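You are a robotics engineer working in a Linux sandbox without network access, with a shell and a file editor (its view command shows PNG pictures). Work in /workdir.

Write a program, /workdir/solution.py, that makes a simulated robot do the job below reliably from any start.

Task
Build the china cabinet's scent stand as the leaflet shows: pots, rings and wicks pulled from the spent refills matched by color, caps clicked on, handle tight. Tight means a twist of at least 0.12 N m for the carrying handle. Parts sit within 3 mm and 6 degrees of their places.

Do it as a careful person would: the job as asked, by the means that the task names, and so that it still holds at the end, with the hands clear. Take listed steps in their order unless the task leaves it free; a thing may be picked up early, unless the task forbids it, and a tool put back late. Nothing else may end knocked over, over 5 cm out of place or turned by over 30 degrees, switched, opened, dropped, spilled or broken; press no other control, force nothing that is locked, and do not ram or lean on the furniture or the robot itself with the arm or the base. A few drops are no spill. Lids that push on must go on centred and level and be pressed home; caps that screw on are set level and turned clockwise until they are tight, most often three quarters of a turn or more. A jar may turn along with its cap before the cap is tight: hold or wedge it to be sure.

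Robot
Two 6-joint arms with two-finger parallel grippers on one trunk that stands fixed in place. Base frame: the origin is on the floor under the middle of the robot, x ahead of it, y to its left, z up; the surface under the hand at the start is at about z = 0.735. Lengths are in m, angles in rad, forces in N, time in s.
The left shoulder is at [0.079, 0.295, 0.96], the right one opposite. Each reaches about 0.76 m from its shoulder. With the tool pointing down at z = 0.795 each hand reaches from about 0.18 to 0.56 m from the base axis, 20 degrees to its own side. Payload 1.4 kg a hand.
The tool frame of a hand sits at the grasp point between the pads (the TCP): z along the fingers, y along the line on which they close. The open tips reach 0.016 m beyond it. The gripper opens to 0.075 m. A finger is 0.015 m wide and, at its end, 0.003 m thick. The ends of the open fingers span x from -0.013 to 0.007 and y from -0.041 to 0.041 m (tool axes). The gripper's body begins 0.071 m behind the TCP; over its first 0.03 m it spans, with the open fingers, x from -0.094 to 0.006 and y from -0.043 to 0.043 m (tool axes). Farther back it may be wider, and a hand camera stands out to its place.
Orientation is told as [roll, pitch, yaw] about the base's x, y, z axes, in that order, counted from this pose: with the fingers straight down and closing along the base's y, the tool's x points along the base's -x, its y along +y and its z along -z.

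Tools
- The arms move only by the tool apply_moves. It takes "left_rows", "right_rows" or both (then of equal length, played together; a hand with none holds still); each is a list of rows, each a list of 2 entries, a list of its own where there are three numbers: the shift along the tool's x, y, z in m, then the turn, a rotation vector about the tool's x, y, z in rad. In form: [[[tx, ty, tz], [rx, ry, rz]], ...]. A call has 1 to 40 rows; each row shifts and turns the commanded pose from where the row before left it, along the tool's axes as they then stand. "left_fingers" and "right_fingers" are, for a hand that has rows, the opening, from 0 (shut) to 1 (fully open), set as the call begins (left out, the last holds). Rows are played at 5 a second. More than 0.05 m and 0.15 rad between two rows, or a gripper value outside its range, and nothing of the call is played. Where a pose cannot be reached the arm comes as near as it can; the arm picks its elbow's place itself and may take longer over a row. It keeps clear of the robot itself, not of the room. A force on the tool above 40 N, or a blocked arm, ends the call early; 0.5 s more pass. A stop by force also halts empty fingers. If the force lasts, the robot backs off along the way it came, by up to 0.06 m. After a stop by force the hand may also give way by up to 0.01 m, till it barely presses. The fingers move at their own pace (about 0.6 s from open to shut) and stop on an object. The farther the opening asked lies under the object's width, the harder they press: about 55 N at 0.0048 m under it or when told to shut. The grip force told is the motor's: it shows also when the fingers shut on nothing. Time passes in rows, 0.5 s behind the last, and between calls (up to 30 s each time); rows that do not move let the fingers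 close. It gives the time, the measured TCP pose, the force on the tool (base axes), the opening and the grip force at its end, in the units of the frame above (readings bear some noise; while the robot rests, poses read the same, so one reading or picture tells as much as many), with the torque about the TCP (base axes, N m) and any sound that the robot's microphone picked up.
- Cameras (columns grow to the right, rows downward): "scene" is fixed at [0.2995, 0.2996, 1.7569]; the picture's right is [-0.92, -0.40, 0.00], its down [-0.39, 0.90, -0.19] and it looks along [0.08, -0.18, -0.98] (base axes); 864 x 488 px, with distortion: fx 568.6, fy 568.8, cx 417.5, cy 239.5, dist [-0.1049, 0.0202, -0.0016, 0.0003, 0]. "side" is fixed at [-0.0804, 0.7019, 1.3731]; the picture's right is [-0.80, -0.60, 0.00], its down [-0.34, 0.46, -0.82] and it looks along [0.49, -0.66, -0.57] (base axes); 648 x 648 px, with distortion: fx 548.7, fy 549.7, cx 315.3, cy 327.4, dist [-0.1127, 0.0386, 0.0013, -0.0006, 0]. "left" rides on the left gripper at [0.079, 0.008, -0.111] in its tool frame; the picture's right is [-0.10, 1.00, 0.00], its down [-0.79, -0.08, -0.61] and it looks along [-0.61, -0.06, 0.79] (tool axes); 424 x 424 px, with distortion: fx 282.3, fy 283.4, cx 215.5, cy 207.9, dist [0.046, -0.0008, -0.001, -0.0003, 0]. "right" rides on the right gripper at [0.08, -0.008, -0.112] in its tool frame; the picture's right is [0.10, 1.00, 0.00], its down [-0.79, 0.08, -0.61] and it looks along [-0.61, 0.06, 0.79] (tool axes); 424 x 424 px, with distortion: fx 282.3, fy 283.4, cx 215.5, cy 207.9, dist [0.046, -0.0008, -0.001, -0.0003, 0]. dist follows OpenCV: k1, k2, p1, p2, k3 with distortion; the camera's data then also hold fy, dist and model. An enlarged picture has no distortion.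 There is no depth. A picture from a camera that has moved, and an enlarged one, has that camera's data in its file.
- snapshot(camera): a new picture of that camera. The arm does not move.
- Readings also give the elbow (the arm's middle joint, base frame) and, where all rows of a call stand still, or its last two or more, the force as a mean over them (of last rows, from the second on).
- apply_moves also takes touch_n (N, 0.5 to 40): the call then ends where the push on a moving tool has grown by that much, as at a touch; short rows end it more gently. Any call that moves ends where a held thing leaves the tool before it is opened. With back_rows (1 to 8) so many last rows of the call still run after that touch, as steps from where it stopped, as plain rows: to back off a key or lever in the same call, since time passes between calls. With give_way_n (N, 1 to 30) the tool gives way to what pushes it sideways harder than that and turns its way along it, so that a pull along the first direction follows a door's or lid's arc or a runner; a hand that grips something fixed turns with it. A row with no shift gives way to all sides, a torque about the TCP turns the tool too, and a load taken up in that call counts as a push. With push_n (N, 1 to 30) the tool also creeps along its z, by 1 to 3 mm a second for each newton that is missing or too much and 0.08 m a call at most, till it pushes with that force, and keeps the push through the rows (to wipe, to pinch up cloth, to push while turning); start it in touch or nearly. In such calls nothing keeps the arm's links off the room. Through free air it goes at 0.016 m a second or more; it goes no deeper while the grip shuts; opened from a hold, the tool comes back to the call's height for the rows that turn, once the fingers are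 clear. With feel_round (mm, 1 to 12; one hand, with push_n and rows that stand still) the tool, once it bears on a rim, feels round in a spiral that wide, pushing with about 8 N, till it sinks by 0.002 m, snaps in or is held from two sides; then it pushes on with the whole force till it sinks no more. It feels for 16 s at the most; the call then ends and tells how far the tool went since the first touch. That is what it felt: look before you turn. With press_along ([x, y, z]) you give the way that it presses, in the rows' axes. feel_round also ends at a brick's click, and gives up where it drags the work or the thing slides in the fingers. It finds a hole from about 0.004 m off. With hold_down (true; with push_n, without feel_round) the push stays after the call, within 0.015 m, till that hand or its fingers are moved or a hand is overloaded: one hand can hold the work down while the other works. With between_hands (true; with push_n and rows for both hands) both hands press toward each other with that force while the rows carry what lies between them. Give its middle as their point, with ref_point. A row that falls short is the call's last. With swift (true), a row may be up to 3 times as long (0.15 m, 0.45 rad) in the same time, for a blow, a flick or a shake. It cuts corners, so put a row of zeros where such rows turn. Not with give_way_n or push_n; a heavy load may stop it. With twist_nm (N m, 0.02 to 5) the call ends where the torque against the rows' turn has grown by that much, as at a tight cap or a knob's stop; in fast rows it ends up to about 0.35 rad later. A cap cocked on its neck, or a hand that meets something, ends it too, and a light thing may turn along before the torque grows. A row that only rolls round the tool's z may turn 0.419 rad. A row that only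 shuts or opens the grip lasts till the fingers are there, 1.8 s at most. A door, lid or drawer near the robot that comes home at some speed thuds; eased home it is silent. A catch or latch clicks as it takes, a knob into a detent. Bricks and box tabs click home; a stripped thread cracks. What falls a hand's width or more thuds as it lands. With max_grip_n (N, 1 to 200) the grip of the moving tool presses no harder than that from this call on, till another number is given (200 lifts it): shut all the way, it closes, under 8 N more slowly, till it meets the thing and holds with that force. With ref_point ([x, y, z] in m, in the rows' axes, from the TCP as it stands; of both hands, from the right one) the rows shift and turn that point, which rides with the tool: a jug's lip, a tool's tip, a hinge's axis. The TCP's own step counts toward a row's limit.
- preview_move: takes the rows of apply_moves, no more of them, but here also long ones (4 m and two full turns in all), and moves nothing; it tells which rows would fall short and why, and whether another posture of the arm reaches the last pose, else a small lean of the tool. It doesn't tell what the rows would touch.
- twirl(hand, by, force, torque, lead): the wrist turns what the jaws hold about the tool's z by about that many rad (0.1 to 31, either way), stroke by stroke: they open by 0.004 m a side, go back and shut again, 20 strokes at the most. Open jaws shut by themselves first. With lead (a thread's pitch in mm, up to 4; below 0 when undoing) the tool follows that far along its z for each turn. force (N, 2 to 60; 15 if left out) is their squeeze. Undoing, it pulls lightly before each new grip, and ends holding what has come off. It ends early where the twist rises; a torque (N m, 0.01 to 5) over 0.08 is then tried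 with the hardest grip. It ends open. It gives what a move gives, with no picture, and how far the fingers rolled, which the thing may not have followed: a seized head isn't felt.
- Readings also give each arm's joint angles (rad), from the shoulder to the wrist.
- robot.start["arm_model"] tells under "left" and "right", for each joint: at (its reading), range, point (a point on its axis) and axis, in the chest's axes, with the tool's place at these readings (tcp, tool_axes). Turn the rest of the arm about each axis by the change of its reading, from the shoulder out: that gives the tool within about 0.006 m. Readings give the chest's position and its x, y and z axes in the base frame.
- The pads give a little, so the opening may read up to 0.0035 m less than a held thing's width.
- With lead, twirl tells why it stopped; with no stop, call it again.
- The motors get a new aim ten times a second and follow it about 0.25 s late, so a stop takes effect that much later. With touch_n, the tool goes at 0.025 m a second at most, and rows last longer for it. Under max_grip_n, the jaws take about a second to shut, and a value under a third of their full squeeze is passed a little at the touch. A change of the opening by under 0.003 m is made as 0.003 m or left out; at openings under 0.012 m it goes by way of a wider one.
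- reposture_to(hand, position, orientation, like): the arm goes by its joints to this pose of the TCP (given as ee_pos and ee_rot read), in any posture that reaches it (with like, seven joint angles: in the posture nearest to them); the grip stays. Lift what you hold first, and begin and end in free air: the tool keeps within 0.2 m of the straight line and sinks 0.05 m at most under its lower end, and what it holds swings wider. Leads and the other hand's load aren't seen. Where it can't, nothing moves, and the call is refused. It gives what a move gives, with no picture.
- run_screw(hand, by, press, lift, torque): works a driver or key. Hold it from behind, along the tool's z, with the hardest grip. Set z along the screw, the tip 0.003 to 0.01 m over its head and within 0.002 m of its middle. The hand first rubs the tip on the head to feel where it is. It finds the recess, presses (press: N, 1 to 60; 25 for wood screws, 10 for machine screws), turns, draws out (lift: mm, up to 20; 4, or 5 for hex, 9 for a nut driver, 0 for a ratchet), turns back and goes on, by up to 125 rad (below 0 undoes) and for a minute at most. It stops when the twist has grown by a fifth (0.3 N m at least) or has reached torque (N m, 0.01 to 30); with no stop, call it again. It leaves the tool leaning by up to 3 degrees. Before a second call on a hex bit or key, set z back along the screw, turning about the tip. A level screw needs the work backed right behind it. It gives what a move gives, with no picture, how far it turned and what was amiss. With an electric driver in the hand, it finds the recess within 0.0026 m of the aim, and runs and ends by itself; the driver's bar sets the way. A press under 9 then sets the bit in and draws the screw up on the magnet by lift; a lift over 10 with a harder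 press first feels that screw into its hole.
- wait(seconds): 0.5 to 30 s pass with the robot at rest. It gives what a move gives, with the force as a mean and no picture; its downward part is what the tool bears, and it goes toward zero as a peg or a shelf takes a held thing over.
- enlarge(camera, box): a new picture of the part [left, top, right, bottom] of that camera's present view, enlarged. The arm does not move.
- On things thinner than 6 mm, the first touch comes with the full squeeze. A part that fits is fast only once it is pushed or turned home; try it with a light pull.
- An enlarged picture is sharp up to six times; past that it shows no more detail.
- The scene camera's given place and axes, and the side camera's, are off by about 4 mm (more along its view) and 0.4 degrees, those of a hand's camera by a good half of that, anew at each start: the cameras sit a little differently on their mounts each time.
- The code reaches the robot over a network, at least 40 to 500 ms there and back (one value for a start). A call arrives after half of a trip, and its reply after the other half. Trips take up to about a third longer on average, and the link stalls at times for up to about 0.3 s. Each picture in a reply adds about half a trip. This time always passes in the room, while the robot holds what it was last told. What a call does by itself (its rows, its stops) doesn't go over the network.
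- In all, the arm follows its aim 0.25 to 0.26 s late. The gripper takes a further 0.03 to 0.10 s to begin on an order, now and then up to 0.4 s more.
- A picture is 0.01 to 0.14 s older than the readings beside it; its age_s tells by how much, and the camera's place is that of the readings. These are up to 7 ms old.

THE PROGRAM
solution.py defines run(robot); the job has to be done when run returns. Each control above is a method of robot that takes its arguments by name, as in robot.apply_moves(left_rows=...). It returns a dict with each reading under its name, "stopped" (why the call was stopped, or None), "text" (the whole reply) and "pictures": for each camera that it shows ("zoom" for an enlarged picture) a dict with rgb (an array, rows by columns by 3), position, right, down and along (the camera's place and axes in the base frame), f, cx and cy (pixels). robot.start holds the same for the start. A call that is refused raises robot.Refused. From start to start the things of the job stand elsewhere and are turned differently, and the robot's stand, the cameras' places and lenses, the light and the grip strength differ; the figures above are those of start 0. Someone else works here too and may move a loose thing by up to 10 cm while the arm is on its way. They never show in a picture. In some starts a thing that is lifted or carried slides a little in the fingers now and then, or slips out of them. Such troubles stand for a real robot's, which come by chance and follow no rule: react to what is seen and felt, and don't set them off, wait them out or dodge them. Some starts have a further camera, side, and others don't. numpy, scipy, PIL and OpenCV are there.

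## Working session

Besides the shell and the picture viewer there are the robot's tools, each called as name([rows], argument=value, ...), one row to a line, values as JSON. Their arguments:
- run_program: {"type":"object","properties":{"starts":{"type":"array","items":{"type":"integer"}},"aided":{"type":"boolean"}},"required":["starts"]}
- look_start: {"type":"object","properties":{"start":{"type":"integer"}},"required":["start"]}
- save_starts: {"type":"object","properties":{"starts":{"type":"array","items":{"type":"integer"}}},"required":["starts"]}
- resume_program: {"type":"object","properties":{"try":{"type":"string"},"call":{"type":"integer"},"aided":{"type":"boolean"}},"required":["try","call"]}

Start 0 reads:
t: 0.0
left_ee_pos: [0.3275, 0.2217, 0.9688]
left_ee_rot: [0.004, 0.0, 0.002]
left_wrist_force: [-0.2, -0.4, -0.2]
left_ft_torque: [-0.03, 0.0, 0.01]
left_width: 0.075
left_gripper_force: 0.3
left_joint angles: [0.248, 0.187, 0.0, 1.665, 1.29, 1.574, 0.25]
left_elbow: [0.1268, 0.2831, 1.219]
right_ee_pos: [0.2668, -0.0585, 1.0099]
right_ee_rot: [-0.002, -0.002, 0.002]
right_wrist_force: [-0.4, 0.5, 0.9]
right_ft_torque: [0.02, 0.01, 0.01]
right_width: 0.075
right_gripper_force: 0.1
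right_joint angles: [0.768, 0.302, 0.0, 1.356, 1.482, 1.573, 0.766]
right_elbow: [0.131, -0.2321, 1.2118]
chest position: [0.0001, -0.0001, 0.96]
chest axes: [[1.0, 0.0, 0.0], [0.0, 1.0, 0.0], [0.0, 0.0, 1.0]]
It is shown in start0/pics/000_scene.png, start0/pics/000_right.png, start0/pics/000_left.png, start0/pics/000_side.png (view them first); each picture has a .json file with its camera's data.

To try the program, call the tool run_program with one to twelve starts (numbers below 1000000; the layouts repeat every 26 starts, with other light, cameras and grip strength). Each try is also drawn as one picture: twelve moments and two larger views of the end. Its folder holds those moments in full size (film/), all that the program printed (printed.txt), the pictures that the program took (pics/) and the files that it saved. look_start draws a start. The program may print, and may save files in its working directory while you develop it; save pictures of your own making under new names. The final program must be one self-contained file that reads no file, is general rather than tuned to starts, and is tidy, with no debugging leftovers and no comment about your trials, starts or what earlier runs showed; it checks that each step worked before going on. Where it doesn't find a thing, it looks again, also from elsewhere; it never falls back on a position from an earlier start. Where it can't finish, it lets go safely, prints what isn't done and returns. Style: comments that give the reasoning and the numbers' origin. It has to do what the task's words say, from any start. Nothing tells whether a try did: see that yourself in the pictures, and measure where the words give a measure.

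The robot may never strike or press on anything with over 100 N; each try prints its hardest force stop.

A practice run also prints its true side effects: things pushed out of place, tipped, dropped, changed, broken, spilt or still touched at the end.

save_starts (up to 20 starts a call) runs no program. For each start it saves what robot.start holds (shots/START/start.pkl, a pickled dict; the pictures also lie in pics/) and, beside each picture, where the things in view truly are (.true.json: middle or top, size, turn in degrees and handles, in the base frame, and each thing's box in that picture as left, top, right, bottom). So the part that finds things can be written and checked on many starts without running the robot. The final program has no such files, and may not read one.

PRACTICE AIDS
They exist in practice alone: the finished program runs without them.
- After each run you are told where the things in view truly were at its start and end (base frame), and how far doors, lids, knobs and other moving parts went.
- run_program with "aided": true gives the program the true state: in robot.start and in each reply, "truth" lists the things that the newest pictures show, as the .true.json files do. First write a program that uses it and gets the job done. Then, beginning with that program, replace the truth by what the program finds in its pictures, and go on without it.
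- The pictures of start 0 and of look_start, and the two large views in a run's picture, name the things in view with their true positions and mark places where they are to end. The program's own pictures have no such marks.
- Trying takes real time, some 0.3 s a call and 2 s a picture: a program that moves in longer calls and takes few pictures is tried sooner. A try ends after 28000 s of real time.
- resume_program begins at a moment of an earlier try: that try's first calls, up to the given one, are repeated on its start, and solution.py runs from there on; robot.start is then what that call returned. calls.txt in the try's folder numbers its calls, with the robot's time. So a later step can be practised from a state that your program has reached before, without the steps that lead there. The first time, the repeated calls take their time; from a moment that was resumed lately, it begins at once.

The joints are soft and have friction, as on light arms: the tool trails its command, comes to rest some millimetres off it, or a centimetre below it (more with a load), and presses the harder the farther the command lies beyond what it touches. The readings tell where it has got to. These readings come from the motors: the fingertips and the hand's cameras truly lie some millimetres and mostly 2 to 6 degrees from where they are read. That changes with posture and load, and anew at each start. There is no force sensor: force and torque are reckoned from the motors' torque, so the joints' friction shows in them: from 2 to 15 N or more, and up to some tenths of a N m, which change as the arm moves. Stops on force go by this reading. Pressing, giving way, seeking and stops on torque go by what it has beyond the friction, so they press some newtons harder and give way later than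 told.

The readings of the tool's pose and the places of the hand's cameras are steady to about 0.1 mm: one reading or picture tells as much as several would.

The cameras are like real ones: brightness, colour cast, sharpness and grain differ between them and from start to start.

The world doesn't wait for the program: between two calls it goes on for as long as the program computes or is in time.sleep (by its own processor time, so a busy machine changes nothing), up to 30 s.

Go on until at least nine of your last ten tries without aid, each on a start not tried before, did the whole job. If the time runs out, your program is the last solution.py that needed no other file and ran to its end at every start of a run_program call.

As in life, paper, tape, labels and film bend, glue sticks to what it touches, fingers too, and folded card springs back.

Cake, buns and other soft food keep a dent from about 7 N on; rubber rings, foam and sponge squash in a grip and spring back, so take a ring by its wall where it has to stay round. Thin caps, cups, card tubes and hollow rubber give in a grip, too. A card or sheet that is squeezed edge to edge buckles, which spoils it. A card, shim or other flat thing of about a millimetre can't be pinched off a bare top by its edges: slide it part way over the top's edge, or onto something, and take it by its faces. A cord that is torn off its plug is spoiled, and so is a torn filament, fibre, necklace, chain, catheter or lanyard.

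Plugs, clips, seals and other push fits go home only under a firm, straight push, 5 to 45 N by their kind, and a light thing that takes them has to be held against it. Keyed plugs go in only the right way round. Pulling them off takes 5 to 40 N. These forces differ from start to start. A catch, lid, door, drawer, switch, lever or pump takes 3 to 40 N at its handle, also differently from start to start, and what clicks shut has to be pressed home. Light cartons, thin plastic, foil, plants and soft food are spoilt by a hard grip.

```bash
cd /workdir; ls -laR . | head -50; cat start0/pics/*.json; nproc; free -g; python3 -V; pip list 2>/dev/null
```

```text
.:
total 16
drwxr-xr-x  4 agent agent 4096 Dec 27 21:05 .
drwxr-xr-x 22 root  root  4096 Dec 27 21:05 ..
drwxr-xr-x  2 agent agent 4096 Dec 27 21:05 pics
drwxr-xr-x  3 agent agent 4096 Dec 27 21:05 start0

./pics:
total 8
drwxr-xr-x 2 agent agent 4096 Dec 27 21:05 .
drwxr-xr-x 4 agent agent 4096 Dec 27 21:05 ..

./start0:
total 12
drwxr-xr-x 3 agent agent 4096 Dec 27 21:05 .
drwxr-xr-x 4 agent agent 4096 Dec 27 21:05 ..
drwxr-xr-x 2 agent agent 4096 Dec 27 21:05 pics

./start0/pics:
total 1800
drwxr-xr-x 2 agent agent   4096 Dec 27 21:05 .
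drwxr-xr-x 3 agent agent   4096 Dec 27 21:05 ..
-rw-r--r-- 1 agent agent    276 Jan  1  1970 000_left.json
-rw-r--r-- 1 agent agent 261491 Jan  1  1970 000_left.png
-rw-r--r-- 1 agent agent    276 Jan  1  1970 000_right.json
-rw-r--r-- 1 agent agent 269394 Jan  1  1970 000_right.png
-rw-r--r-- 1 agent agent    277 Jan  1  1970 000_scene.json
-rw-r--r-- 1 agent agent 692933 Jan  1  1970 000_scene.png
-rw-r--r-- 1 agent agent    278 Jan  1  1970 000_side.json
-rw-r--r-- 1 agent agent 585792 Jan  1  1970 000_side.png
{"position": [0.2472, 0.229, 1.0792], "right": [0.0951, 0.9955, 0.0011], "down": [0.7869, -0.0758, 0.6124], "along": [0.6097, -0.0574, -0.7905], "f": 282.3, "cx": 215.5, "cy": 207.9, "fy": 283.4, "dist": [0.046, -0.0008, -0.001, -0.0003, 0], "model": "radial", "age_s": 0.022}{"position": [0.1872, -0.0666, 1.1217], "right": [-0.0994, 0.995, -0.003], "down": [0.7858, 0.0804, 0.6132], "along": [0.6104, 0.0586, -0.7899], "f": 282.3, "cx": 215.5, "cy": 207.9, "fy": 283.4, "dist": [0.046, -0.0008, -0.001, -0.0003, 0], "model": "radial", "age_s": 0.045}{"position": [0.2995, 0.2996, 1.7569], "right": [-0.9177, -0.3972, 0.0], "down": [-0.3898, 0.9008, -0.1913], "along": [0.076, -0.1756, -0.9815], "f": 568.6, "cx": 417.5, "cy": 239.5, "fy": 568.8, "dist": [-0.1049, 0.0202, -0.0016, 0.0003, 0], "model": "radial", "age_s": 0.038}{"position": [-0.0804, 0.7019, 1.3731], "right": [-0.8019, -0.5975, 0.0], "down": [-0.3427, 0.4599, -0.8192], "along": [0.4894, -0.6569, -0.5736], "f": 548.7, "cx": 315.3, "cy": 327.4, "fy": 549.7, "dist": [-0.1127, 0.0386, 0.0013, -0.0006, 0], "model": "radial", "age_s": 0.04}2
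               total        used        free      shared  buff/cache   available
Mem:               3           0           3           0           0           3
Swap:              0           0           0
Python 3.13.15
```

View /workdir/start0/pics/000_scene.png

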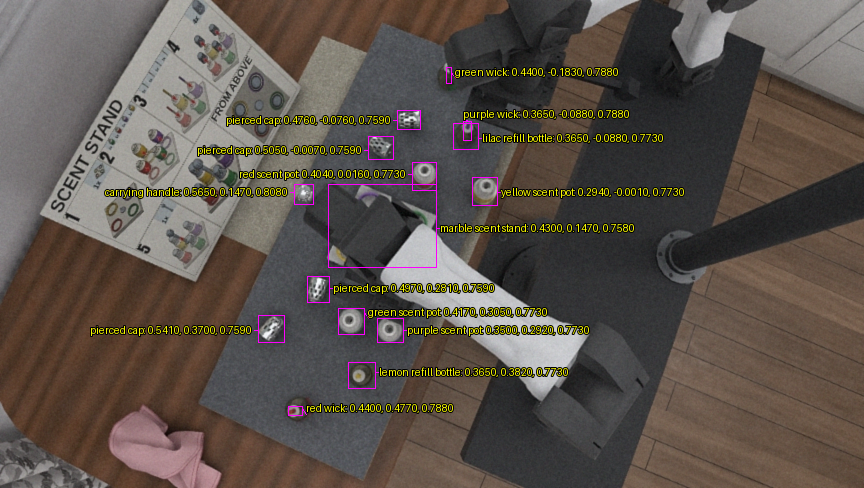

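View /workdir/start0/pics/000_side.png

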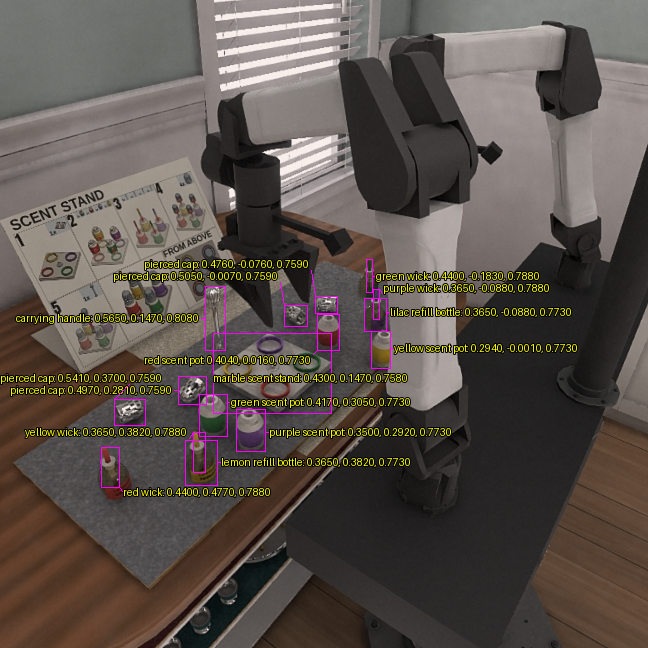

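View /workdir/start0/pics/000_left.png

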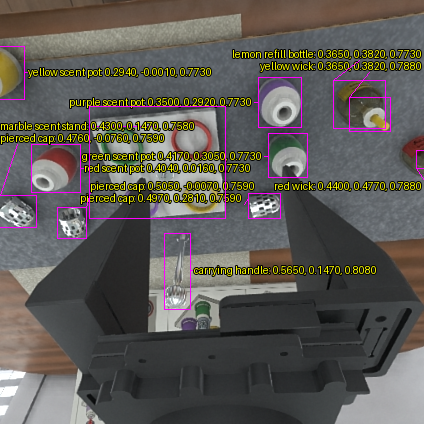

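View /workdir/start0/pics/000_right.png

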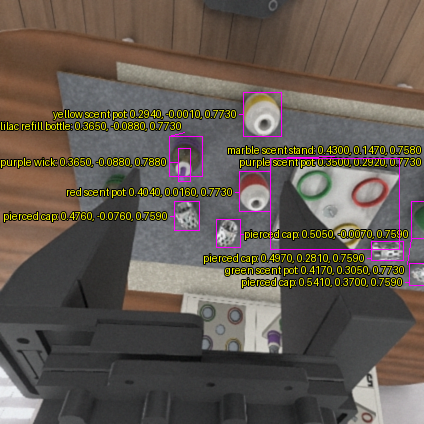

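save_starts(starts=[0,1,2,3,4,5,6,7,8,9,10,11,12])

```text
shots/0: start.pkl, pics/000_scene.true.json, pics/000_right.true.json, pics/000_left.true.json, pics/000_side.true.json
shots/1: start.pkl, pics/000_scene.true.json, pics/000_right.true.json, pics/000_left.true.json, pics/000_side.true.json
shots/2: start.pkl, pics/000_scene.true.json, pics/000_right.true.json, pics/000_left.true.json, pics/000_side.true.json
shots/3: start.pkl, pics/000_scene.true.json, pics/000_right.true.json, pics/000_left.true.json, pics/000_side.true.json
shots/4: start.pkl, pics/000_scene.true.json, pics/000_right.true.json, pics/000_left.true.json, pics/000_side.true.json
shots/5: start.pkl, pics/000_scene.true.json, pics/000_right.true.json, pics/000_left.true.json, pics/000_side.true.json
shots/6: start.pkl, pics/000_scene.true.json, pics/000_right.true.json, pics/000_left.true.json, pics/000_side.true.json
shots/7: start.pkl, pics/000_scene.true.json, pics/000_right.true.json, pics/000_left.true.json, pics/000_side.true.json
shots/8: start.pkl, pics/000_scene.true.json, pics/000_right.true.json, pics/000_left.true.json, pics/000_side.true.json
shots/9: start.pkl, pics/000_scene.true.json, pics/000_right.true.json, pics/000_left.true.json, pics/000_side.true.json
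shots/10: start.pkl, pics/000_scene.true.json, pics/000_right.true.json, pics/000_left.true.json, pics/000_side.true.json
shots/11: start.pkl, pics/000_scene.true.json, pics/000_right.true.json, pics/000_left.true.json, pics/000_side.true.json
shots/12: start.pkl, pics/000_scene.true.json, pics/000_right.true.json, pics/000_left.true.json, pics/000_side.true.json
```

```bash
cd /workdir; python3 -c "
import pickle,numpy as np
d=pickle.load(open('shots/0/start.pkl','rb'))
for k,v in d.items():
    if k=='pictures':
        for c,p in v.items(): print(c,{a:(b.shape if hasattr(b,'shape') and a=='rgb' else b) for a,b in p.items()})
    else: print(k,v)
"; python3 -c "
import importlib.metadata as m
print([(d.metadata['Name'],d.version) for d in m.distributions()])"; which gcc g++ cc clang
```

```text
stopped None
text t: 0.0
left_ee_pos: [0.3275, 0.2217, 0.9688]
left_ee_rot: [0.004, 0.0, 0.002]
left_wrist_force: [-0.2, -0.4, -0.2]
left_ft_torque: [-0.03, 0.0, 0.01]
left_width: 0.075
left_gripper_force: 0.3
left_joint angles: [0.248, 0.187, 0.0, 1.665, 1.29, 1.574, 0.25]
left_elbow: [0.1268, 0.2831, 1.219]
right_ee_pos: [0.2668, -0.0585, 1.0099]
right_ee_rot: [-0.002, -0.002, 0.002]
right_wrist_force: [-0.4, 0.5, 0.9]
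right_ft_torque: [0.02, 0.01, 0.01]
right_width: 0.075
right_gripper_force: 0.1
right_joint angles: [0.768, 0.302, 0.0, 1.356, 1.482, 1.573, 0.766]
right_elbow: [0.131, -0.2321, 1.2118]
chest position: [0.0001, -0.0001, 0.96]
chest axes: [[1.0, 0.0, 0.0], [0.0, 1.0, 0.0], [0.0, 0.0, 1.0]]
t 0.0
left_ee_pos [0.3275, 0.2217, 0.9688]
left_ee_rot [0.004, 0.0, 0.002]
left_wrist_force [-0.2, -0.4, -0.2]
left_ft_torque [-0.03, 0.0, 0.01]
left_width 0.075
left_gripper_force 0.3
left_joint angles [0.248, 0.187, 0.0, 1.665, 1.29, 1.574, 0.25]
left_elbow [0.1268, 0.2831, 1.219]
right_ee_pos [0.2668, -0.0585, 1.0099]
right_ee_rot [-0.002, -0.002, 0.002]
right_wrist_force [-0.4, 0.5, 0.9]
right_ft_torque [0.02, 0.01, 0.01]
right_width 0.075
right_gripper_force 0.1
right_joint angles [0.768, 0.302, 0.0, 1.356, 1.482, 1.573, 0.766]
right_elbow [0.131, -0.2321, 1.2118]
chest position [0.0001, -0.0001, 0.96]
chest axes [[1.0, 0.0, 0.0], [0.0, 1.0, 0.0], [0.0, 0.0, 1.0]]
scene {'position': array([0.2995, 0.2996, 1.7569]), 'right': array([-0.9177, -0.3972,  0.    ]), 'down': array([-0.3898,  0.9008, -0.1913]), 'along': array([ 0.076 , -0.1756, -0.9815]), 'f': 568.6, 'cx': 417.5, 'cy': 239.5, 'fy': 568.8, 'dist': array([-0.1049,  0.0202, -0.0016,  0.0003,  0.    ]), 'model': 'radial', 'age_s': 0.038, 'rgb': (488, 864, 3)}
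right {'position': array([ 0.1872, -0.0666,  1.1217]), 'right': array([-0.0994,  0.995 , -0.003 ]), 'down': array([0.7858, 0.0804, 0.6132]), 'along': array([ 0.6104,  0.0586, -0.7899]), 'f': 282.3, 'cx': 215.5, 'cy': 207.9, 'fy': 283.4, 'dist': array([ 0.046 , -0.0008, -0.001 , -0.0003,  0.    ]), 'model': 'radial', 'age_s': 0.045, 'rgb': (424, 424, 3)}
left {'position': array([0.2472, 0.229 , 1.0792]), 'right': array([0.0951, 0.9955, 0.0011]), 'down': array([ 0.7869, -0.0758,  0.6124]), 'along': array([ 0.6097, -0.0574, -0.7905]), 'f': 282.3, 'cx': 215.5, 'cy': 207.9, 'fy': 283.4, 'dist': array([ 0.046 , -0.0008, -0.001 , -0.0003,  0.    ]), 'model': 'radial', 'age_s': 0.022, 'rgb': (424, 424, 3)}
side {'position': array([-0.0804,  0.7019,  1.3731]), 'right': array([-0.8019, -0.5975,  0.    ]), 'down': array([-0.3427,  0.4599, -0.8192]), 'along': array([ 0.4894, -0.6569, -0.5736]), 'f': 548.7, 'cx': 315.3, 'cy': 327.4, 'fy': 549.7, 'dist': array([-0.1127,  0.0386,  0.0013, -0.0006,  0.    ]), 'model': 'radial', 'age_s': 0.04, 'rgb': (648, 648, 3)}
arm_model {'left': {'at': [0.24801, 0.18727, 0.0, 1.66435, 1.28997, 1.57376, 0.24958], 'range': [[-2.58309, 3.01942], [-1.53589, 2.05949], [0.0, 0.0], [0.03491, 3.05433], [-1.53589, 1.53589], [0.03491, 3.10669], [-2.05949, 2.05949]], 'point': [[0.06, 0.3, -0.0409], [0.0794, 0.2951, 0.0], [0.0794, 0.2951, 0.0], [0.127, 0.283, 0.2594], [0.3713, 0.2211, 0.2492], [0.4096, 0.2115, 0.1752], [0.3714, 0.2213, 0.1399]], 'axis': [[0.0, 0.0, -1.0], [0.2455, 0.9694, 0.0], [0.0, 0.0, 0.0], [0.2455, 0.9694, 0.0], [0.2455, 0.9694, 0.0], [0.9694, -0.2455, 0.0001], [-0.0008, -0.0028, 1.0]], 'slides': [False, False, False, False, False, False, False], 'tcp': [0.3275, 0.2216, 0.0088], 'tool_axes': [[-1.0, -0.0015, -0.0008], [-0.0015, 1.0, 0.0028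], [0.0008, 0.0028, -1.0]]}, 'right': {'at': [0.7676, 0.30229, 0.0, 1.35699, 1.48178, 1.57289, 0.76672], 'range': [[-2.58309, 3.01942], [-1.53589, 2.05949], [0.0, 0.0], [0.03491, 3.05433], [-1.53589, 1.53589], [0.03491, 3.10669], [-2.05949, 2.05949]], 'point': [[0.06, -0.3, -0.0409], [0.0744, -0.2861, 0.0], [0.0744, -0.2861, 0.0], [0.1309, -0.2315, 0.252], [0.3103, -0.0584, 0.2902], [0.3388, -0.0309, 0.2162], [0.3104, -0.0584, 0.1809]], 'axis': [[0.0, 0.0, 1.0], [-0.6944, 0.7196, 0.0], [0.0, 0.0, 0.0], [-0.6944, 0.7196, 0.0], [-0.6944, 0.7196, 0.0], [-0.7196, -0.6944, -0.0006], [0.0018, -0.0011, -1.0]], 'slides': [False, False, False, False, False, False, False], 'tcp': [0.2667, -0.0586, 0.0498], 'tool_axes': [[-1.0, -0.0009, -0.0018], [-0.0009, 1.0, -0.0011], [0.0018, -0.0011, -1.0]]}}
[('opencv-python-headless', '4.12.0.88'), ('PyOpenGL', '3.1.10'), ('scipy', '1.16.1'), ('pillow', '12.3.0'), ('fsspec', '2024.12.0'), ('numpy', '2.3.5'), ('absl-py', '2.2.2'), ('glfw', '2.10.0'), ('mujoco', '3.10.0'), ('etils', '1.12.0'), ('typing_extensions', '4.15.0'), ('importlib_resources', '6.4.4'), ('zipp', '3.21.0')]which: no gcc in (/usr/local/sbin:/usr/local/bin:/usr/sbin:/usr/bin:/sbin:/bin)
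which: no g++ in (/usr/local/sbin:/usr/local/bin:/usr/sbin:/usr/bin:/sbin:/bin)
which: no cc in (/usr/local/sbin:/usr/local/bin:/usr/sbin:/usr/bin:/sbin:/bin)
which: no clang in (/usr/local/sbin:/usr/local/bin:/usr/sbin:/usr/bin:/sbin:/bin)
```

save_starts(starts=[13,14,15,16,17,18,19,20,21,22,23,24,25])

```text
shots/13: start.pkl, pics/000_scene.true.json, pics/000_right.true.json, pics/000_left.true.json, pics/000_side.true.json
shots/14: start.pkl, pics/000_scene.true.json, pics/000_right.true.json, pics/000_left.true.json, pics/000_side.true.json
shots/15: start.pkl, pics/000_scene.true.json, pics/000_right.true.json, pics/000_left.true.json, pics/000_side.true.json
shots/16: start.pkl, pics/000_scene.true.json, pics/000_right.true.json, pics/000_left.true.json, pics/000_side.true.json
shots/17: start.pkl, pics/000_scene.true.json, pics/000_right.true.json, pics/000_left.true.json, pics/000_side.true.json
shots/18: start.pkl, pics/000_scene.true.json, pics/000_right.true.json, pics/000_left.true.json, pics/000_side.true.json
shots/19: start.pkl, pics/000_scene.true.json, pics/000_right.true.json, pics/000_left.true.json, pics/000_side.true.json
shots/20: start.pkl, pics/000_scene.true.json, pics/000_right.true.json, pics/000_left.true.json, pics/000_side.true.json
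shots/21: start.pkl, pics/000_scene.true.json, pics/000_right.true.json, pics/000_left.true.json, pics/000_side.true.json
shots/22: start.pkl, pics/000_scene.true.json, pics/000_right.true.json, pics/000_left.true.json, pics/000_side.true.json
shots/23: start.pkl, pics/000_scene.true.json, pics/000_right.true.json, pics/000_left.true.json, pics/000_side.true.json
shots/24: start.pkl, pics/000_scene.true.json, pics/000_right.true.json, pics/000_left.true.json, pics/000_side.true.json
shots/25: start.pkl, pics/000_scene.true.json, pics/000_right.true.json, pics/000_left.true.json, pics/000_side.true.json
```

```bash
cd /workdir; mkdir -p dev; cat > dev/mont.py <<'E'
import sys,cv2,numpy as np
def mont(files,out,cols,scale=1.0,label=True):
    ims=[cv2.imread(f) if isinstance(f,str) else f for f in files]
    ims=[cv2.resize(i,None,fx=scale,fy=scale,interpolation=cv2.INTER_AREA if scale<1 else cv2.INTER_CUBIC) for i in ims]
    h=max(i.shape[0] for i in ims);w=max(i.shape[1] for i in ims)
    rows=(len(ims)+cols-1)//cols
    M=np.zeros((h*rows,w*cols,3),np.uint8)
    for k,i in enumerate(ims):
        r,c=divmod(k,cols);M[r*h:r*h+i.shape[0],c*w:c*w+i.shape[1]]=i
        if label:
            t=files[k] if isinstance(files[k],str) else str(k)
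            t=t.replace('/pics','').replace('.png','')[-26:]
            cv2.putText(M,t,(c*w+3,r*h+12),0,0.4,(0,255,255),1)
    cv2.imwrite(out,M)
if __name__=='__main__':
    mont(sys.argv[4:],sys.argv[1],int(sys.argv[2]),float(sys.argv[3]))
E
python3 dev/mont.py pics/m1.png 2 1.0 shots/{1,2,3,4,5,6}/pics/000_scene.png
python3 - <<'E'
import json,glob
for s in range(26):
    th={}
    for f in glob.glob(f'shots/{s}/pics/*.true.json'):
        for t in json.load(open(f))['things']:
            th[(t['name'],tuple(t['centre']))]=t
    if s<4:
        print('---',s)
        for k,t in sorted(th.items()): print(t['name'],t['centre'],t['size'],t['yaw'],t['tilt'],t['foot_top_z'],{a:b for a,b in t.items() if a not in('name','centre','size','yaw','tilt','foot_top_z','box')})
    else:
        print(s,len(th),[(t['name'],t['centre'],t['size'],t['yaw']) for t in th.values() if 'stand' in t['name'] or 'handle' in t['name']], sorted(t['name'].split()[0] for t in th.values() if 'pot' in t['name']))
E
```

```text
--- 0
carrying handle [0.565, 0.147, 0.808] [0.029, 0.029, 0.13] 0.0 0 [0.743, 0.873] {}
green scent pot [0.417, 0.305, 0.773] [0.043, 0.043, 0.061] 102.0 0 [0.743, 0.804] {}
green wick [0.44, -0.183, 0.788] [0.007, 0.007, 0.08] -81.0 0 [0.748, 0.828] {}
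lemon refill bottle [0.365, 0.382, 0.773] [0.042, 0.041, 0.061] -99.0 0 [0.743, 0.804] {}
lilac refill bottle [0.365, -0.088, 0.773] [0.042, 0.041, 0.061] -93.0 0 [0.743, 0.804] {}
marble scent stand [0.43, 0.147, 0.758] [0.15, 0.15, 0.031] -90.0 0 [0.743, 0.774] {}
pierced cap [0.476, -0.076, 0.759] [0.033, 0.033, 0.042] 26.0 90 [0.743, 0.776] {}
pierced cap [0.497, 0.281, 0.759] [0.033, 0.033, 0.042] 100.0 90 [0.743, 0.776] {}
pierced cap [0.505, -0.007, 0.759] [0.033, 0.033, 0.042] -8.0 90 [0.743, 0.776] {}
pierced cap [0.541, 0.37, 0.759] [0.033, 0.033, 0.042] -106.0 90 [0.743, 0.776] {}
purple scent pot [0.35, 0.292, 0.773] [0.043, 0.043, 0.061] -90.0 0 [0.743, 0.804] {}
purple wick [0.365, -0.088, 0.788] [0.007, 0.007, 0.08] -93.0 0 [0.748, 0.828] {}
red scent pot [0.404, 0.016, 0.773] [0.043, 0.043, 0.061] -54.0 0 [0.743, 0.804] {}
red wick [0.44, 0.477, 0.788] [0.007, 0.007, 0.08] -87.0 0 [0.748, 0.828] {}
yellow scent pot [0.294, -0.001, 0.773] [0.043, 0.043, 0.061] -42.0 0 [0.743, 0.804] {}
yellow wick [0.365, 0.382, 0.788] [0.007, 0.007, 0.08] -99.0 0 [0.748, 0.828] {}
--- 1
carrying handle [0.565, 0.097, 0.808] [0.029, 0.029, 0.13] 0.0 0 [0.743, 0.873] {}
green scent pot [0.41, 0.246, 0.773] [0.043, 0.043, 0.061] 2.0 0 [0.743, 0.804] {}
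green wick [0.44, -0.233, 0.788] [0.007, 0.007, 0.08] -81.0 0 [0.748, 0.828] {}
lemon refill bottle [0.365, 0.332, 0.773] [0.042, 0.041, 0.061] -99.0 0 [0.743, 0.804] {}
marble scent stand [0.43, 0.097, 0.758] [0.15, 0.15, 0.031] -90.0 0 [0.743, 0.774] {}
pierced cap [0.496, 0.289, 0.759] [0.033, 0.033, 0.042] 0.0 90 [0.743, 0.776] {}
pierced cap [0.524, 0.226, 0.759] [0.033, 0.033, 0.042] 46.0 90 [0.743, 0.776] {}
pierced cap [0.573, 0.023, 0.759] [0.033, 0.033, 0.042] -27.0 90 [0.743, 0.776] {}
pierced cap [0.574, -0.09, 0.759] [0.033, 0.033, 0.042] 27.0 90 [0.743, 0.776] {}
pine refill bottle [0.44, -0.233, 0.773] [0.042, 0.041, 0.061] -81.0 0 [0.743, 0.804] {}
purple scent pot [0.315, 0.22, 0.773] [0.043, 0.043, 0.061] -9.0 0 [0.743, 0.804] {}
purple wick [0.365, -0.138, 0.788] [0.007, 0.007, 0.08] -93.0 0 [0.748, 0.828] {}
red scent pot [0.481, -0.059, 0.773] [0.043, 0.043, 0.061] -56.0 0 [0.743, 0.804] {}
red wick [0.44, 0.427, 0.788] [0.007, 0.007, 0.08] -87.0 0 [0.748, 0.828] {}
yellow scent pot [0.33, -0.066, 0.773] [0.043, 0.043, 0.061] 96.0 0 [0.743, 0.804] {}
yellow wick [0.365, 0.332, 0.788] [0.007, 0.007, 0.08] -99.0 0 [0.748, 0.828] {}
--- 2
carrying handle [0.565, -0.053, 0.808] [0.029, 0.029, 0.13] 0.0 0 [0.743, 0.873] {}
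cherry refill bottle [0.44, 0.277, 0.773] [0.042, 0.041, 0.061] -87.0 0 [0.743, 0.804] {}
green scent pot [0.438, 0.073, 0.773] [0.043, 0.043, 0.061] -18.0 0 [0.743, 0.804] {}
green wick [0.44, -0.383, 0.788] [0.007, 0.007, 0.08] -81.0 0 [0.748, 0.828] {}
lilac refill bottle [0.365, -0.288, 0.773] [0.042, 0.041, 0.061] -93.0 0 [0.743, 0.804] {}
pierced cap [0.47, 0.136, 0.759] [0.033, 0.033, 0.042] -96.0 90 [0.743, 0.776] {}
pierced cap [0.576, 0.176, 0.759] [0.033, 0.033, 0.042] -105.0 90 [0.743, 0.776] {}
pierced cap [0.596, -0.265, 0.759] [0.033, 0.033, 0.042] 174.0 90 [0.743, 0.776] {}
pierced cap [0.635, -0.127, 0.751] [0.033, 0.033, 0.042] 95.0 90 [0.729, 0.774] {}
pine refill bottle [0.44, -0.383, 0.773] [0.042, 0.041, 0.061] -81.0 0 [0.743, 0.804] {}
purple scent pot [0.358, 0.083, 0.773] [0.043, 0.043, 0.061] 73.0 0 [0.743, 0.804] {}
purple wick [0.365, -0.288, 0.788] [0.007, 0.007, 0.08] -93.0 0 [0.748, 0.828] {}
red scent pot [0.435, -0.198, 0.773] [0.043, 0.043, 0.061] -90.0 0 [0.743, 0.804] {}
red wick [0.44, 0.277, 0.788] [0.007, 0.007, 0.08] -87.0 0 [0.748, 0.828] {}
yellow scent pot [0.372, -0.186, 0.773] [0.043, 0.043, 0.061] -166.0 0 [0.743, 0.804] {}
yellow wick [0.365, 0.182, 0.788] [0.007, 0.007, 0.08] -99.0 0 [0.748, 0.828] {}
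--- 3
carrying handle [0.565, 0.047, 0.808] [0.029, 0.029, 0.13] 0.0 0 [0.743, 0.873] {}
green scent pot [0.412, 0.165, 0.773] [0.043, 0.043, 0.061] -172.0 0 [0.743, 0.804] {}
green wick [0.44, -0.283, 0.788] [0.007, 0.007, 0.08] -81.0 0 [0.748, 0.828] {}
lemon refill bottle [0.365, 0.282, 0.773] [0.042, 0.041, 0.061] -99.0 0 [0.743, 0.804] {}
lilac refill bottle [0.365, -0.188, 0.773] [0.042, 0.041, 0.061] -93.0 0 [0.743, 0.804] {}
marble scent stand [0.43, 0.047, 0.758] [0.15, 0.15, 0.031] -90.0 0 [0.743, 0.774] {}
pierced cap [0.489, 0.239, 0.759] [0.033, 0.033, 0.042] -86.0 90 [0.743, 0.776] {}
pierced cap [0.54, -0.054, 0.759] [0.033, 0.033, 0.042] 157.0 90 [0.743, 0.776] {}
pierced cap [0.578, 0.201, 0.759] [0.033, 0.033, 0.042] -76.0 90 [0.743, 0.776] {}
pierced cap [0.579, -0.19, 0.759] [0.033, 0.033, 0.042] 61.0 90 [0.743, 0.776] {}
purple scent pot [0.334, 0.217, 0.773] [0.043, 0.043, 0.061] 163.0 0 [0.743, 0.804] {}
purple wick [0.365, -0.188, 0.788] [0.007, 0.007, 0.08] -93.0 0 [0.748, 0.828] {}
red scent pot [0.416, -0.08, 0.773] [0.043, 0.043, 0.061] -4.0 0 [0.743, 0.804] {}
red wick [0.44, 0.377, 0.788] [0.007, 0.007, 0.08] -87.0 0 [0.748, 0.828] {}
yellow scent pot [0.302, -0.106, 0.773] [0.043, 0.043, 0.061] 21.0 0 [0.743, 0.804] {}
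yellow wick [0.365, 0.282, 0.788] [0.007, 0.007, 0.08] -99.0 0 [0.748, 0.828] {}
4 16 [('carrying handle', [0.565, -0.003, 0.808], [0.029, 0.029, 0.13], 0.0), ('marble scent stand', [0.43, -0.003, 0.758], [0.15, 0.15, 0.031], -90.0)] ['green', 'purple', 'red', 'yellow']
5 16 [('carrying handle', [0.565, 0.047, 0.808], [0.029, 0.029, 0.13], 0.0)] ['green', 'purple', 'red', 'yellow']
6 16 [('carrying handle', [0.565, 0.097, 0.808], [0.029, 0.029, 0.13], 0.0)] ['green', 'purple', 'red', 'yellow']
7 16 [('carrying handle', [0.565, 0.147, 0.808], [0.029, 0.029, 0.13], 0.0)] ['green', 'purple', 'red', 'yellow']
8 16 [('carrying handle', [0.565, 0.047, 0.808], [0.029, 0.029, 0.13], 0.0)] ['green', 'purple', 'red', 'yellow']
9 16 [('carrying handle', [0.615, 0.047, 0.808], [0.029, 0.029, 0.13], 0.0)] ['green', 'purple', 'red', 'yellow']
10 16 [('carrying handle', [0.565, 0.147, 0.808], [0.029, 0.029, 0.13], 0.0), ('marble scent stand', [0.43, 0.147, 0.758], [0.15, 0.15, 0.031], -90.0)] ['green', 'purple', 'red', 'yellow']
11 16 [('carrying handle', [0.565, 0.097, 0.808], [0.029, 0.029, 0.13], 0.0)] ['green', 'purple', 'red', 'yellow']
12 16 [('carrying handle', [0.515, -0.003, 0.808], [0.029, 0.029, 0.13], 0.0)] ['green', 'purple', 'red', 'yellow']
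13 16 [('carrying handle', [0.665, 0.047, 0.808], [0.029, 0.029, 0.13], 0.0)] ['green', 'purple', 'red', 'yellow']
14 16 [('carrying handle', [0.565, 0.097, 0.808], [0.029, 0.029, 0.13], 0.0), ('marble scent stand', [0.43, 0.097, 0.758], [0.15, 0.15, 0.031], -90.0)] ['green', 'purple', 'red', 'yellow']
15 16 [('carrying handle', [0.615, 0.047, 0.808], [0.029, 0.029, 0.13], 0.0)] ['green', 'purple', 'red', 'yellow']
16 16 [('carrying handle', [0.565, 0.147, 0.808], [0.029, 0.029, 0.13], 0.0), ('marble scent stand', [0.43, 0.147, 0.758], [0.15, 0.15, 0.031], -90.0)] ['green', 'purple', 'red', 'yellow']
17 16 [('carrying handle', [0.565, 0.097, 0.808], [0.029, 0.029, 0.13], 0.0)] ['green', 'purple', 'red', 'yellow']
18 16 [('carrying handle', [0.565, -0.003, 0.808], [0.029, 0.029, 0.13], 0.0), ('marble scent stand', [0.43, -0.003, 0.758], [0.15, 0.15, 0.031], -90.0)] ['green', 'purple', 'red', 'yellow']
19 16 [('carrying handle', [0.615, 0.097, 0.808], [0.029, 0.029, 0.13], 0.0), ('marble scent stand', [0.48, 0.097, 0.758], [0.15, 0.15, 0.031], -90.0)] ['green', 'purple', 'red', 'yellow']
20 16 [('carrying handle', [0.615, 0.047, 0.808], [0.029, 0.029, 0.13], 0.0)] ['green', 'purple', 'red', 'yellow']
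21 16 [('carrying handle', [0.565, 0.097, 0.808], [0.029, 0.029, 0.13], 0.0), ('marble scent stand', [0.43, 0.097, 0.758], [0.15, 0.15, 0.031], -90.0)] ['green', 'purple', 'red', 'yellow']
22 16 [('carrying handle', [0.565, 0.097, 0.808], [0.029, 0.029, 0.13], 0.0), ('marble scent stand', [0.43, 0.097, 0.758], [0.15, 0.15, 0.031], -90.0)] ['green', 'purple', 'red', 'yellow']
23 16 [('carrying handle', [0.565, 0.097, 0.808], [0.029, 0.029, 0.13], 0.0), ('marble scent stand', [0.43, 0.097, 0.758], [0.15, 0.15, 0.031], -90.0)] ['green', 'purple', 'red', 'yellow']
24 16 [('carrying handle', [0.615, 0.147, 0.808], [0.029, 0.029, 0.13], 0.0)] ['green', 'purple', 'red', 'yellow']
25 16 [('carrying handle', [0.615, 0.047, 0.808], [0.029, 0.029, 0.13], 0.0)] ['green', 'purple', 'red', 'yellow']
```

View /workdir/pics/m1.png

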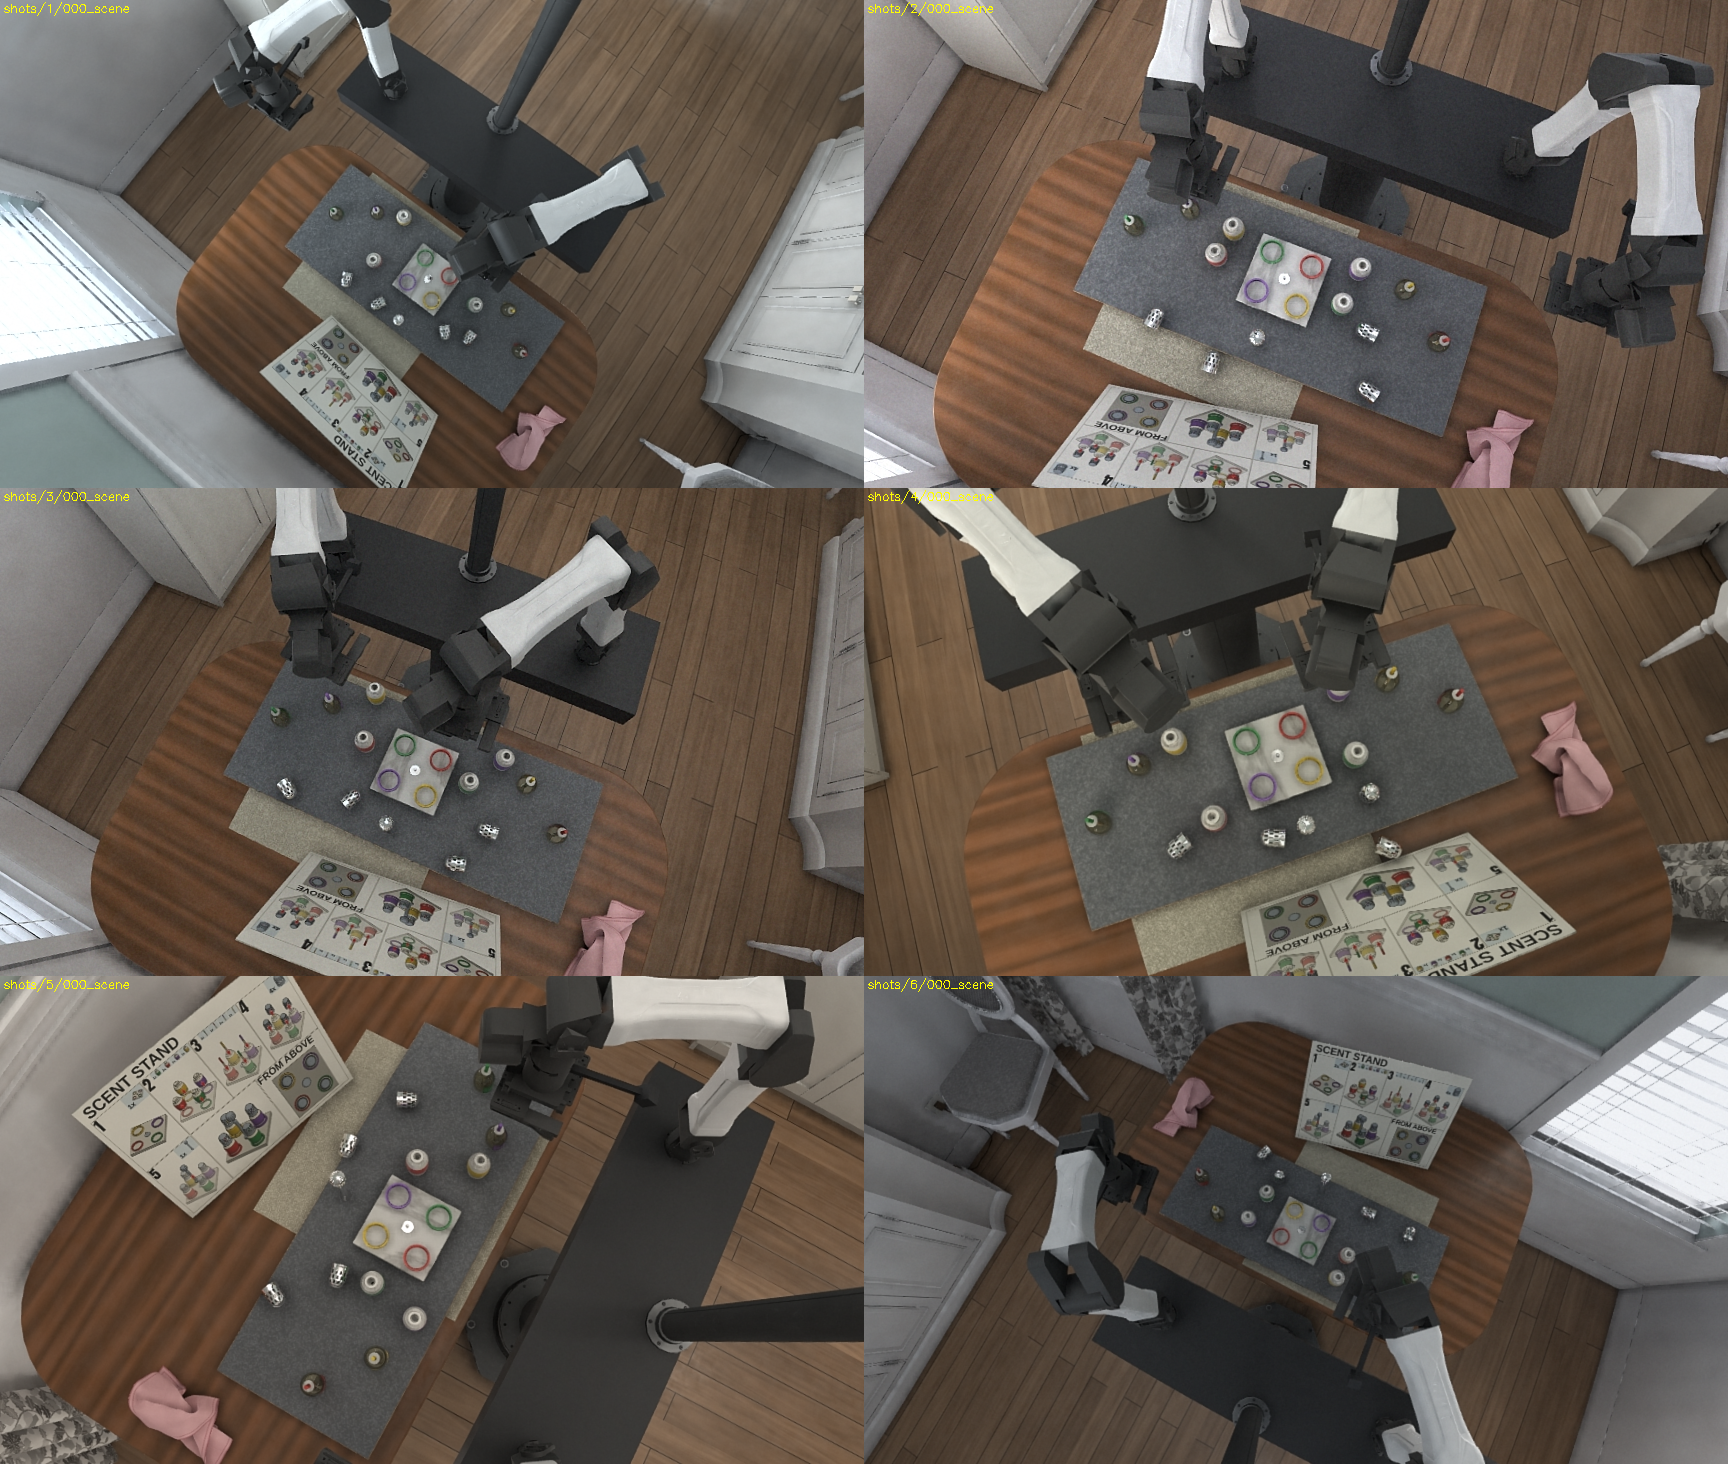

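```bash
cd /workdir; cat > solution.py <<'E'
import numpy as np, cv2, pickle
def proj(c,P):
    P=np.asarray(P,float)-c['position']
    x,y,z=P@c['right'],P@c['down'],P@c['along']
    x,y=x/z,y/z
    d=c.get('dist',[0]*5);r2=x*x+y*y
    k=1+d[0]*r2+d[1]*r2*r2
    return np.array([c['f']*x*k+c['cx'],c['f']*y*k+c['cy']])
def run(robot):
    s=robot.start
    print(s.keys()); print(s['truth'])
    T=s['truth']
    things=T if isinstance(T,list) else T['things']
    for cam in ('scene','side'):
        if cam not in s['pictures']: continue
        c=s['pictures'][cam]
        seen=set()
        for t in things:
            n=t['name'].split()[-1]
            if n in seen and n!='cap': continue
            seen.add(n)
            u,v=proj(c,t['centre']); h=55 if n=='stand' else 36
            try:
                r=robot.enlarge(camera=cam,box=[int(u-h),int(v-h),int(u+h),int(v+h)])
                z=r['pictures']['zoom']; print(cam,t['name'],{k:(v.shape if k=='rgb' else v) for k,v in z.items()}, r['t'] if 't' in r else r.keys())
            except robot.Refused as e: print('ref',e)
    r=robot.enlarge(camera='scene',box=[70,0,360,245]); print(r['text'])
    r=robot.enlarge(camera='scene',box=[70,80,220,230])
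    r=robot.enlarge(camera='scene',box=[150,0,300,150])
    r=robot.enlarge(camera='scene',box=[210,50,360,200])
    r=robot.enlarge(camera='scene',box=[0,0,864,488]); print(r['pictures']['zoom']['rgb'].shape)
E
```

```text
(no output)
```

run_program(starts=[5], aided=true)

```text
start 5: the program ran to its end; ended at 10 s after 21 calls; force stops 0; side effects: none; picture: runs/003_start5/film.png
truly, at the start (base frame, m): yellow scent pot middle [0.368, -0.119, 0.773], turned 162.0 degrees; yellow wick middle [0.365, 0.282, 0.788], turned -99.0 degrees; purple scent pot middle [0.337, 0.189, 0.773], turned 101.0 degrees; purple wick middle [0.365, -0.188, 0.788], turned -93.0 degrees; red scent pot middle [0.473, -0.069, 0.773], turned -84.0 degrees; red wick middle [0.44, 0.377, 0.788], turned -87.0 degrees; green scent pot middle [0.434, 0.17, 0.773], turned 146.0 degrees; green wick middle [0.44, -0.283, 0.788], turned -81.0 degrees; pierced cap middle [0.497, 0.189, 0.759], turned 103.0 degrees; pierced cap middle [0.606, -0.034, 0.759], turned 100.0 degrees; pierced cap middle [0.58, 0.276, 0.759], turned 156.0 degrees; pierced cap middle [0.552, -0.176, 0.759], turned -153.0 degrees; carrying handle middle [0.565, 0.047, 0.808], turned 0.0 degrees; lilac refill bottle middle [0.365, -0.188, 0.773], turned -93.0 degrees; cherry refill bottle middle [0.44, 0.377, 0.773], turned -87.0 degrees; lemon refill bottle middle [0.365, 0.282, 0.773], turned -99.0 degrees
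truly, at the end (base frame, m): yellow scent pot middle [0.368, -0.119, 0.773], turned 162.0 degrees; yellow wick middle [0.365, 0.282, 0.788], turned -99.0 degrees; purple scent pot middle [0.337, 0.189, 0.773], turned 101.0 degrees; purple wick middle [0.365, -0.188, 0.788], turned -93.0 degrees; red scent pot middle [0.473, -0.069, 0.773], turned -84.0 degrees; red wick middle [0.44, 0.377, 0.788], turned -87.0 degrees; green scent pot middle [0.434, 0.17, 0.773], turned 146.0 degrees; green wick middle [0.44, -0.283, 0.788], turned -81.0 degrees; pierced cap middle [0.497, 0.189, 0.759], turned 103.0 degrees; pierced cap middle [0.606, -0.034, 0.759], turned 100.0 degrees; pierced cap middle [0.58, 0.276, 0.759], turned 156.0 degrees; pierced cap middle [0.552, -0.176, 0.759], turned -153.0 degrees; carrying handle middle [0.565, 0.047, 0.808], turned 0.0 degrees; lilac refill bottle middle [0.365, -0.188, 0.773], turned -93.0 degrees; cherry refill bottle middle [0.44, 0.377, 0.773], turned -87.0 degrees; lemon refill bottle middle [0.365, 0.282, 0.773], turned -99.0 degrees
.7, 'cx': 826.4, 'cy': 1378.3, 'age_s': 0.042, 'rgb': (648, 648, 3)} dict_keys(['stopped', 'text', '8.86 times; it has an f, cx and cy of its own', 'truth', 'pictures'])
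side pierced cap {'position': array([ 0.5723, -0.4508,  1.6047]), 'right': array([0.9888, 0.1494, 0.    ]), 'down': array([ 0.1262, -0.8352, -0.5353]), 'along': array([-0.08  ,  0.5293, -0.8447]), 'f': 5762.7, 'cx': 209.6, 'cy': 821.7, 'age_s': 0.047, 'rgb': (648, 648, 3)} dict_keys(['stopped', 'text', '8.97 times; it has an f, cx and cy of its own', 'truth', 'pictures'])
side pierced cap {'position': array([ 0.5723, -0.4508,  1.6047]), 'right': array([0.9888, 0.1494, 0.    ]), 'down': array([ 0.1262, -0.8352, -0.5353]), 'along': array([-0.08  ,  0.5293, -0.8447]), 'f': 5734.8, 'cx': -256.7, 'cy': -344.1, 'age_s': 0.029, 'rgb': (648, 648, 3)} dict_keys(['stopped', 'text', '8.93 times; it has an f, cx and cy of its own', 'truth', 'pictures'])
side pierced cap {'position': array([ 0.5723, -0.4508,  1.6047]), 'right': array([0.9888, 0.1494, 0.    ]), 'down': array([ 0.1262, -0.8352, -0.5353]), 'along': array([-0.08  ,  0.5293, -0.8447]), 'f': 5714.1, 'cx': -282.3, 'cy': 1123.2, 'age_s': 0.023, 'rgb': (648, 648, 3)} dict_keys(['stopped', 'text', '8.90 times; it has an f, cx and cy of its own', 'truth', 'pictures'])
side pierced cap {'position': array([ 0.5723, -0.4508,  1.6047]), 'right': array([0.9888, 0.1494, 0.    ]), 'down': array([ 0.1262, -0.8352, -0.5353]), 'along': array([-0.08  ,  0.5293, -0.8447]), 'f': 5666.2, 'cx': 192.1, 'cy': -1119.3, 'age_s': 0.028, 'rgb': (648, 648, 3)} dict_keys(['stopped', 'text', '8.82 times; it has an f, cx and cy of its own', 'truth', 'pictures'])
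side carrying handle {'position': array([ 0.5723, -0.4508,  1.6047]), 'right': array([0.9888, 0.1494, 0.    ]), 'down': array([ 0.1262, -0.8352, -0.5353]), 'along': array([-0.08  ,  0.5293, -0.8447]), 'f': 5762.7, 'cx': -86.8, 'cy': 264.8, 'age_s': 0.023, 'rgb': (648, 648, 3)} dict_keys(['stopped', 'text', '8.97 times; it has an f, cx and cy of its own', 'truth', 'pictures'])
side lilac refill bottle {'position': array([ 0.5723, -0.4508,  1.6047]), 'right': array([0.9888, 0.1494, 0.    ]), 'down': array([ 0.1262, -0.8352, -0.5353]), 'along': array([-0.08  ,  0.5293, -0.8447]), 'f': 5625.9, 'cx': 1416.0, 'cy': -980.6, 'age_s': 0.028, 'rgb': (648, 648, 3)} dict_keys(['stopped', 'text', '8.76 times; it has an f, cx and cy of its own', 'truth', 'pictures'])
1.87 times; it has an f, cx and cy of its own
(486, 864, 3)
```

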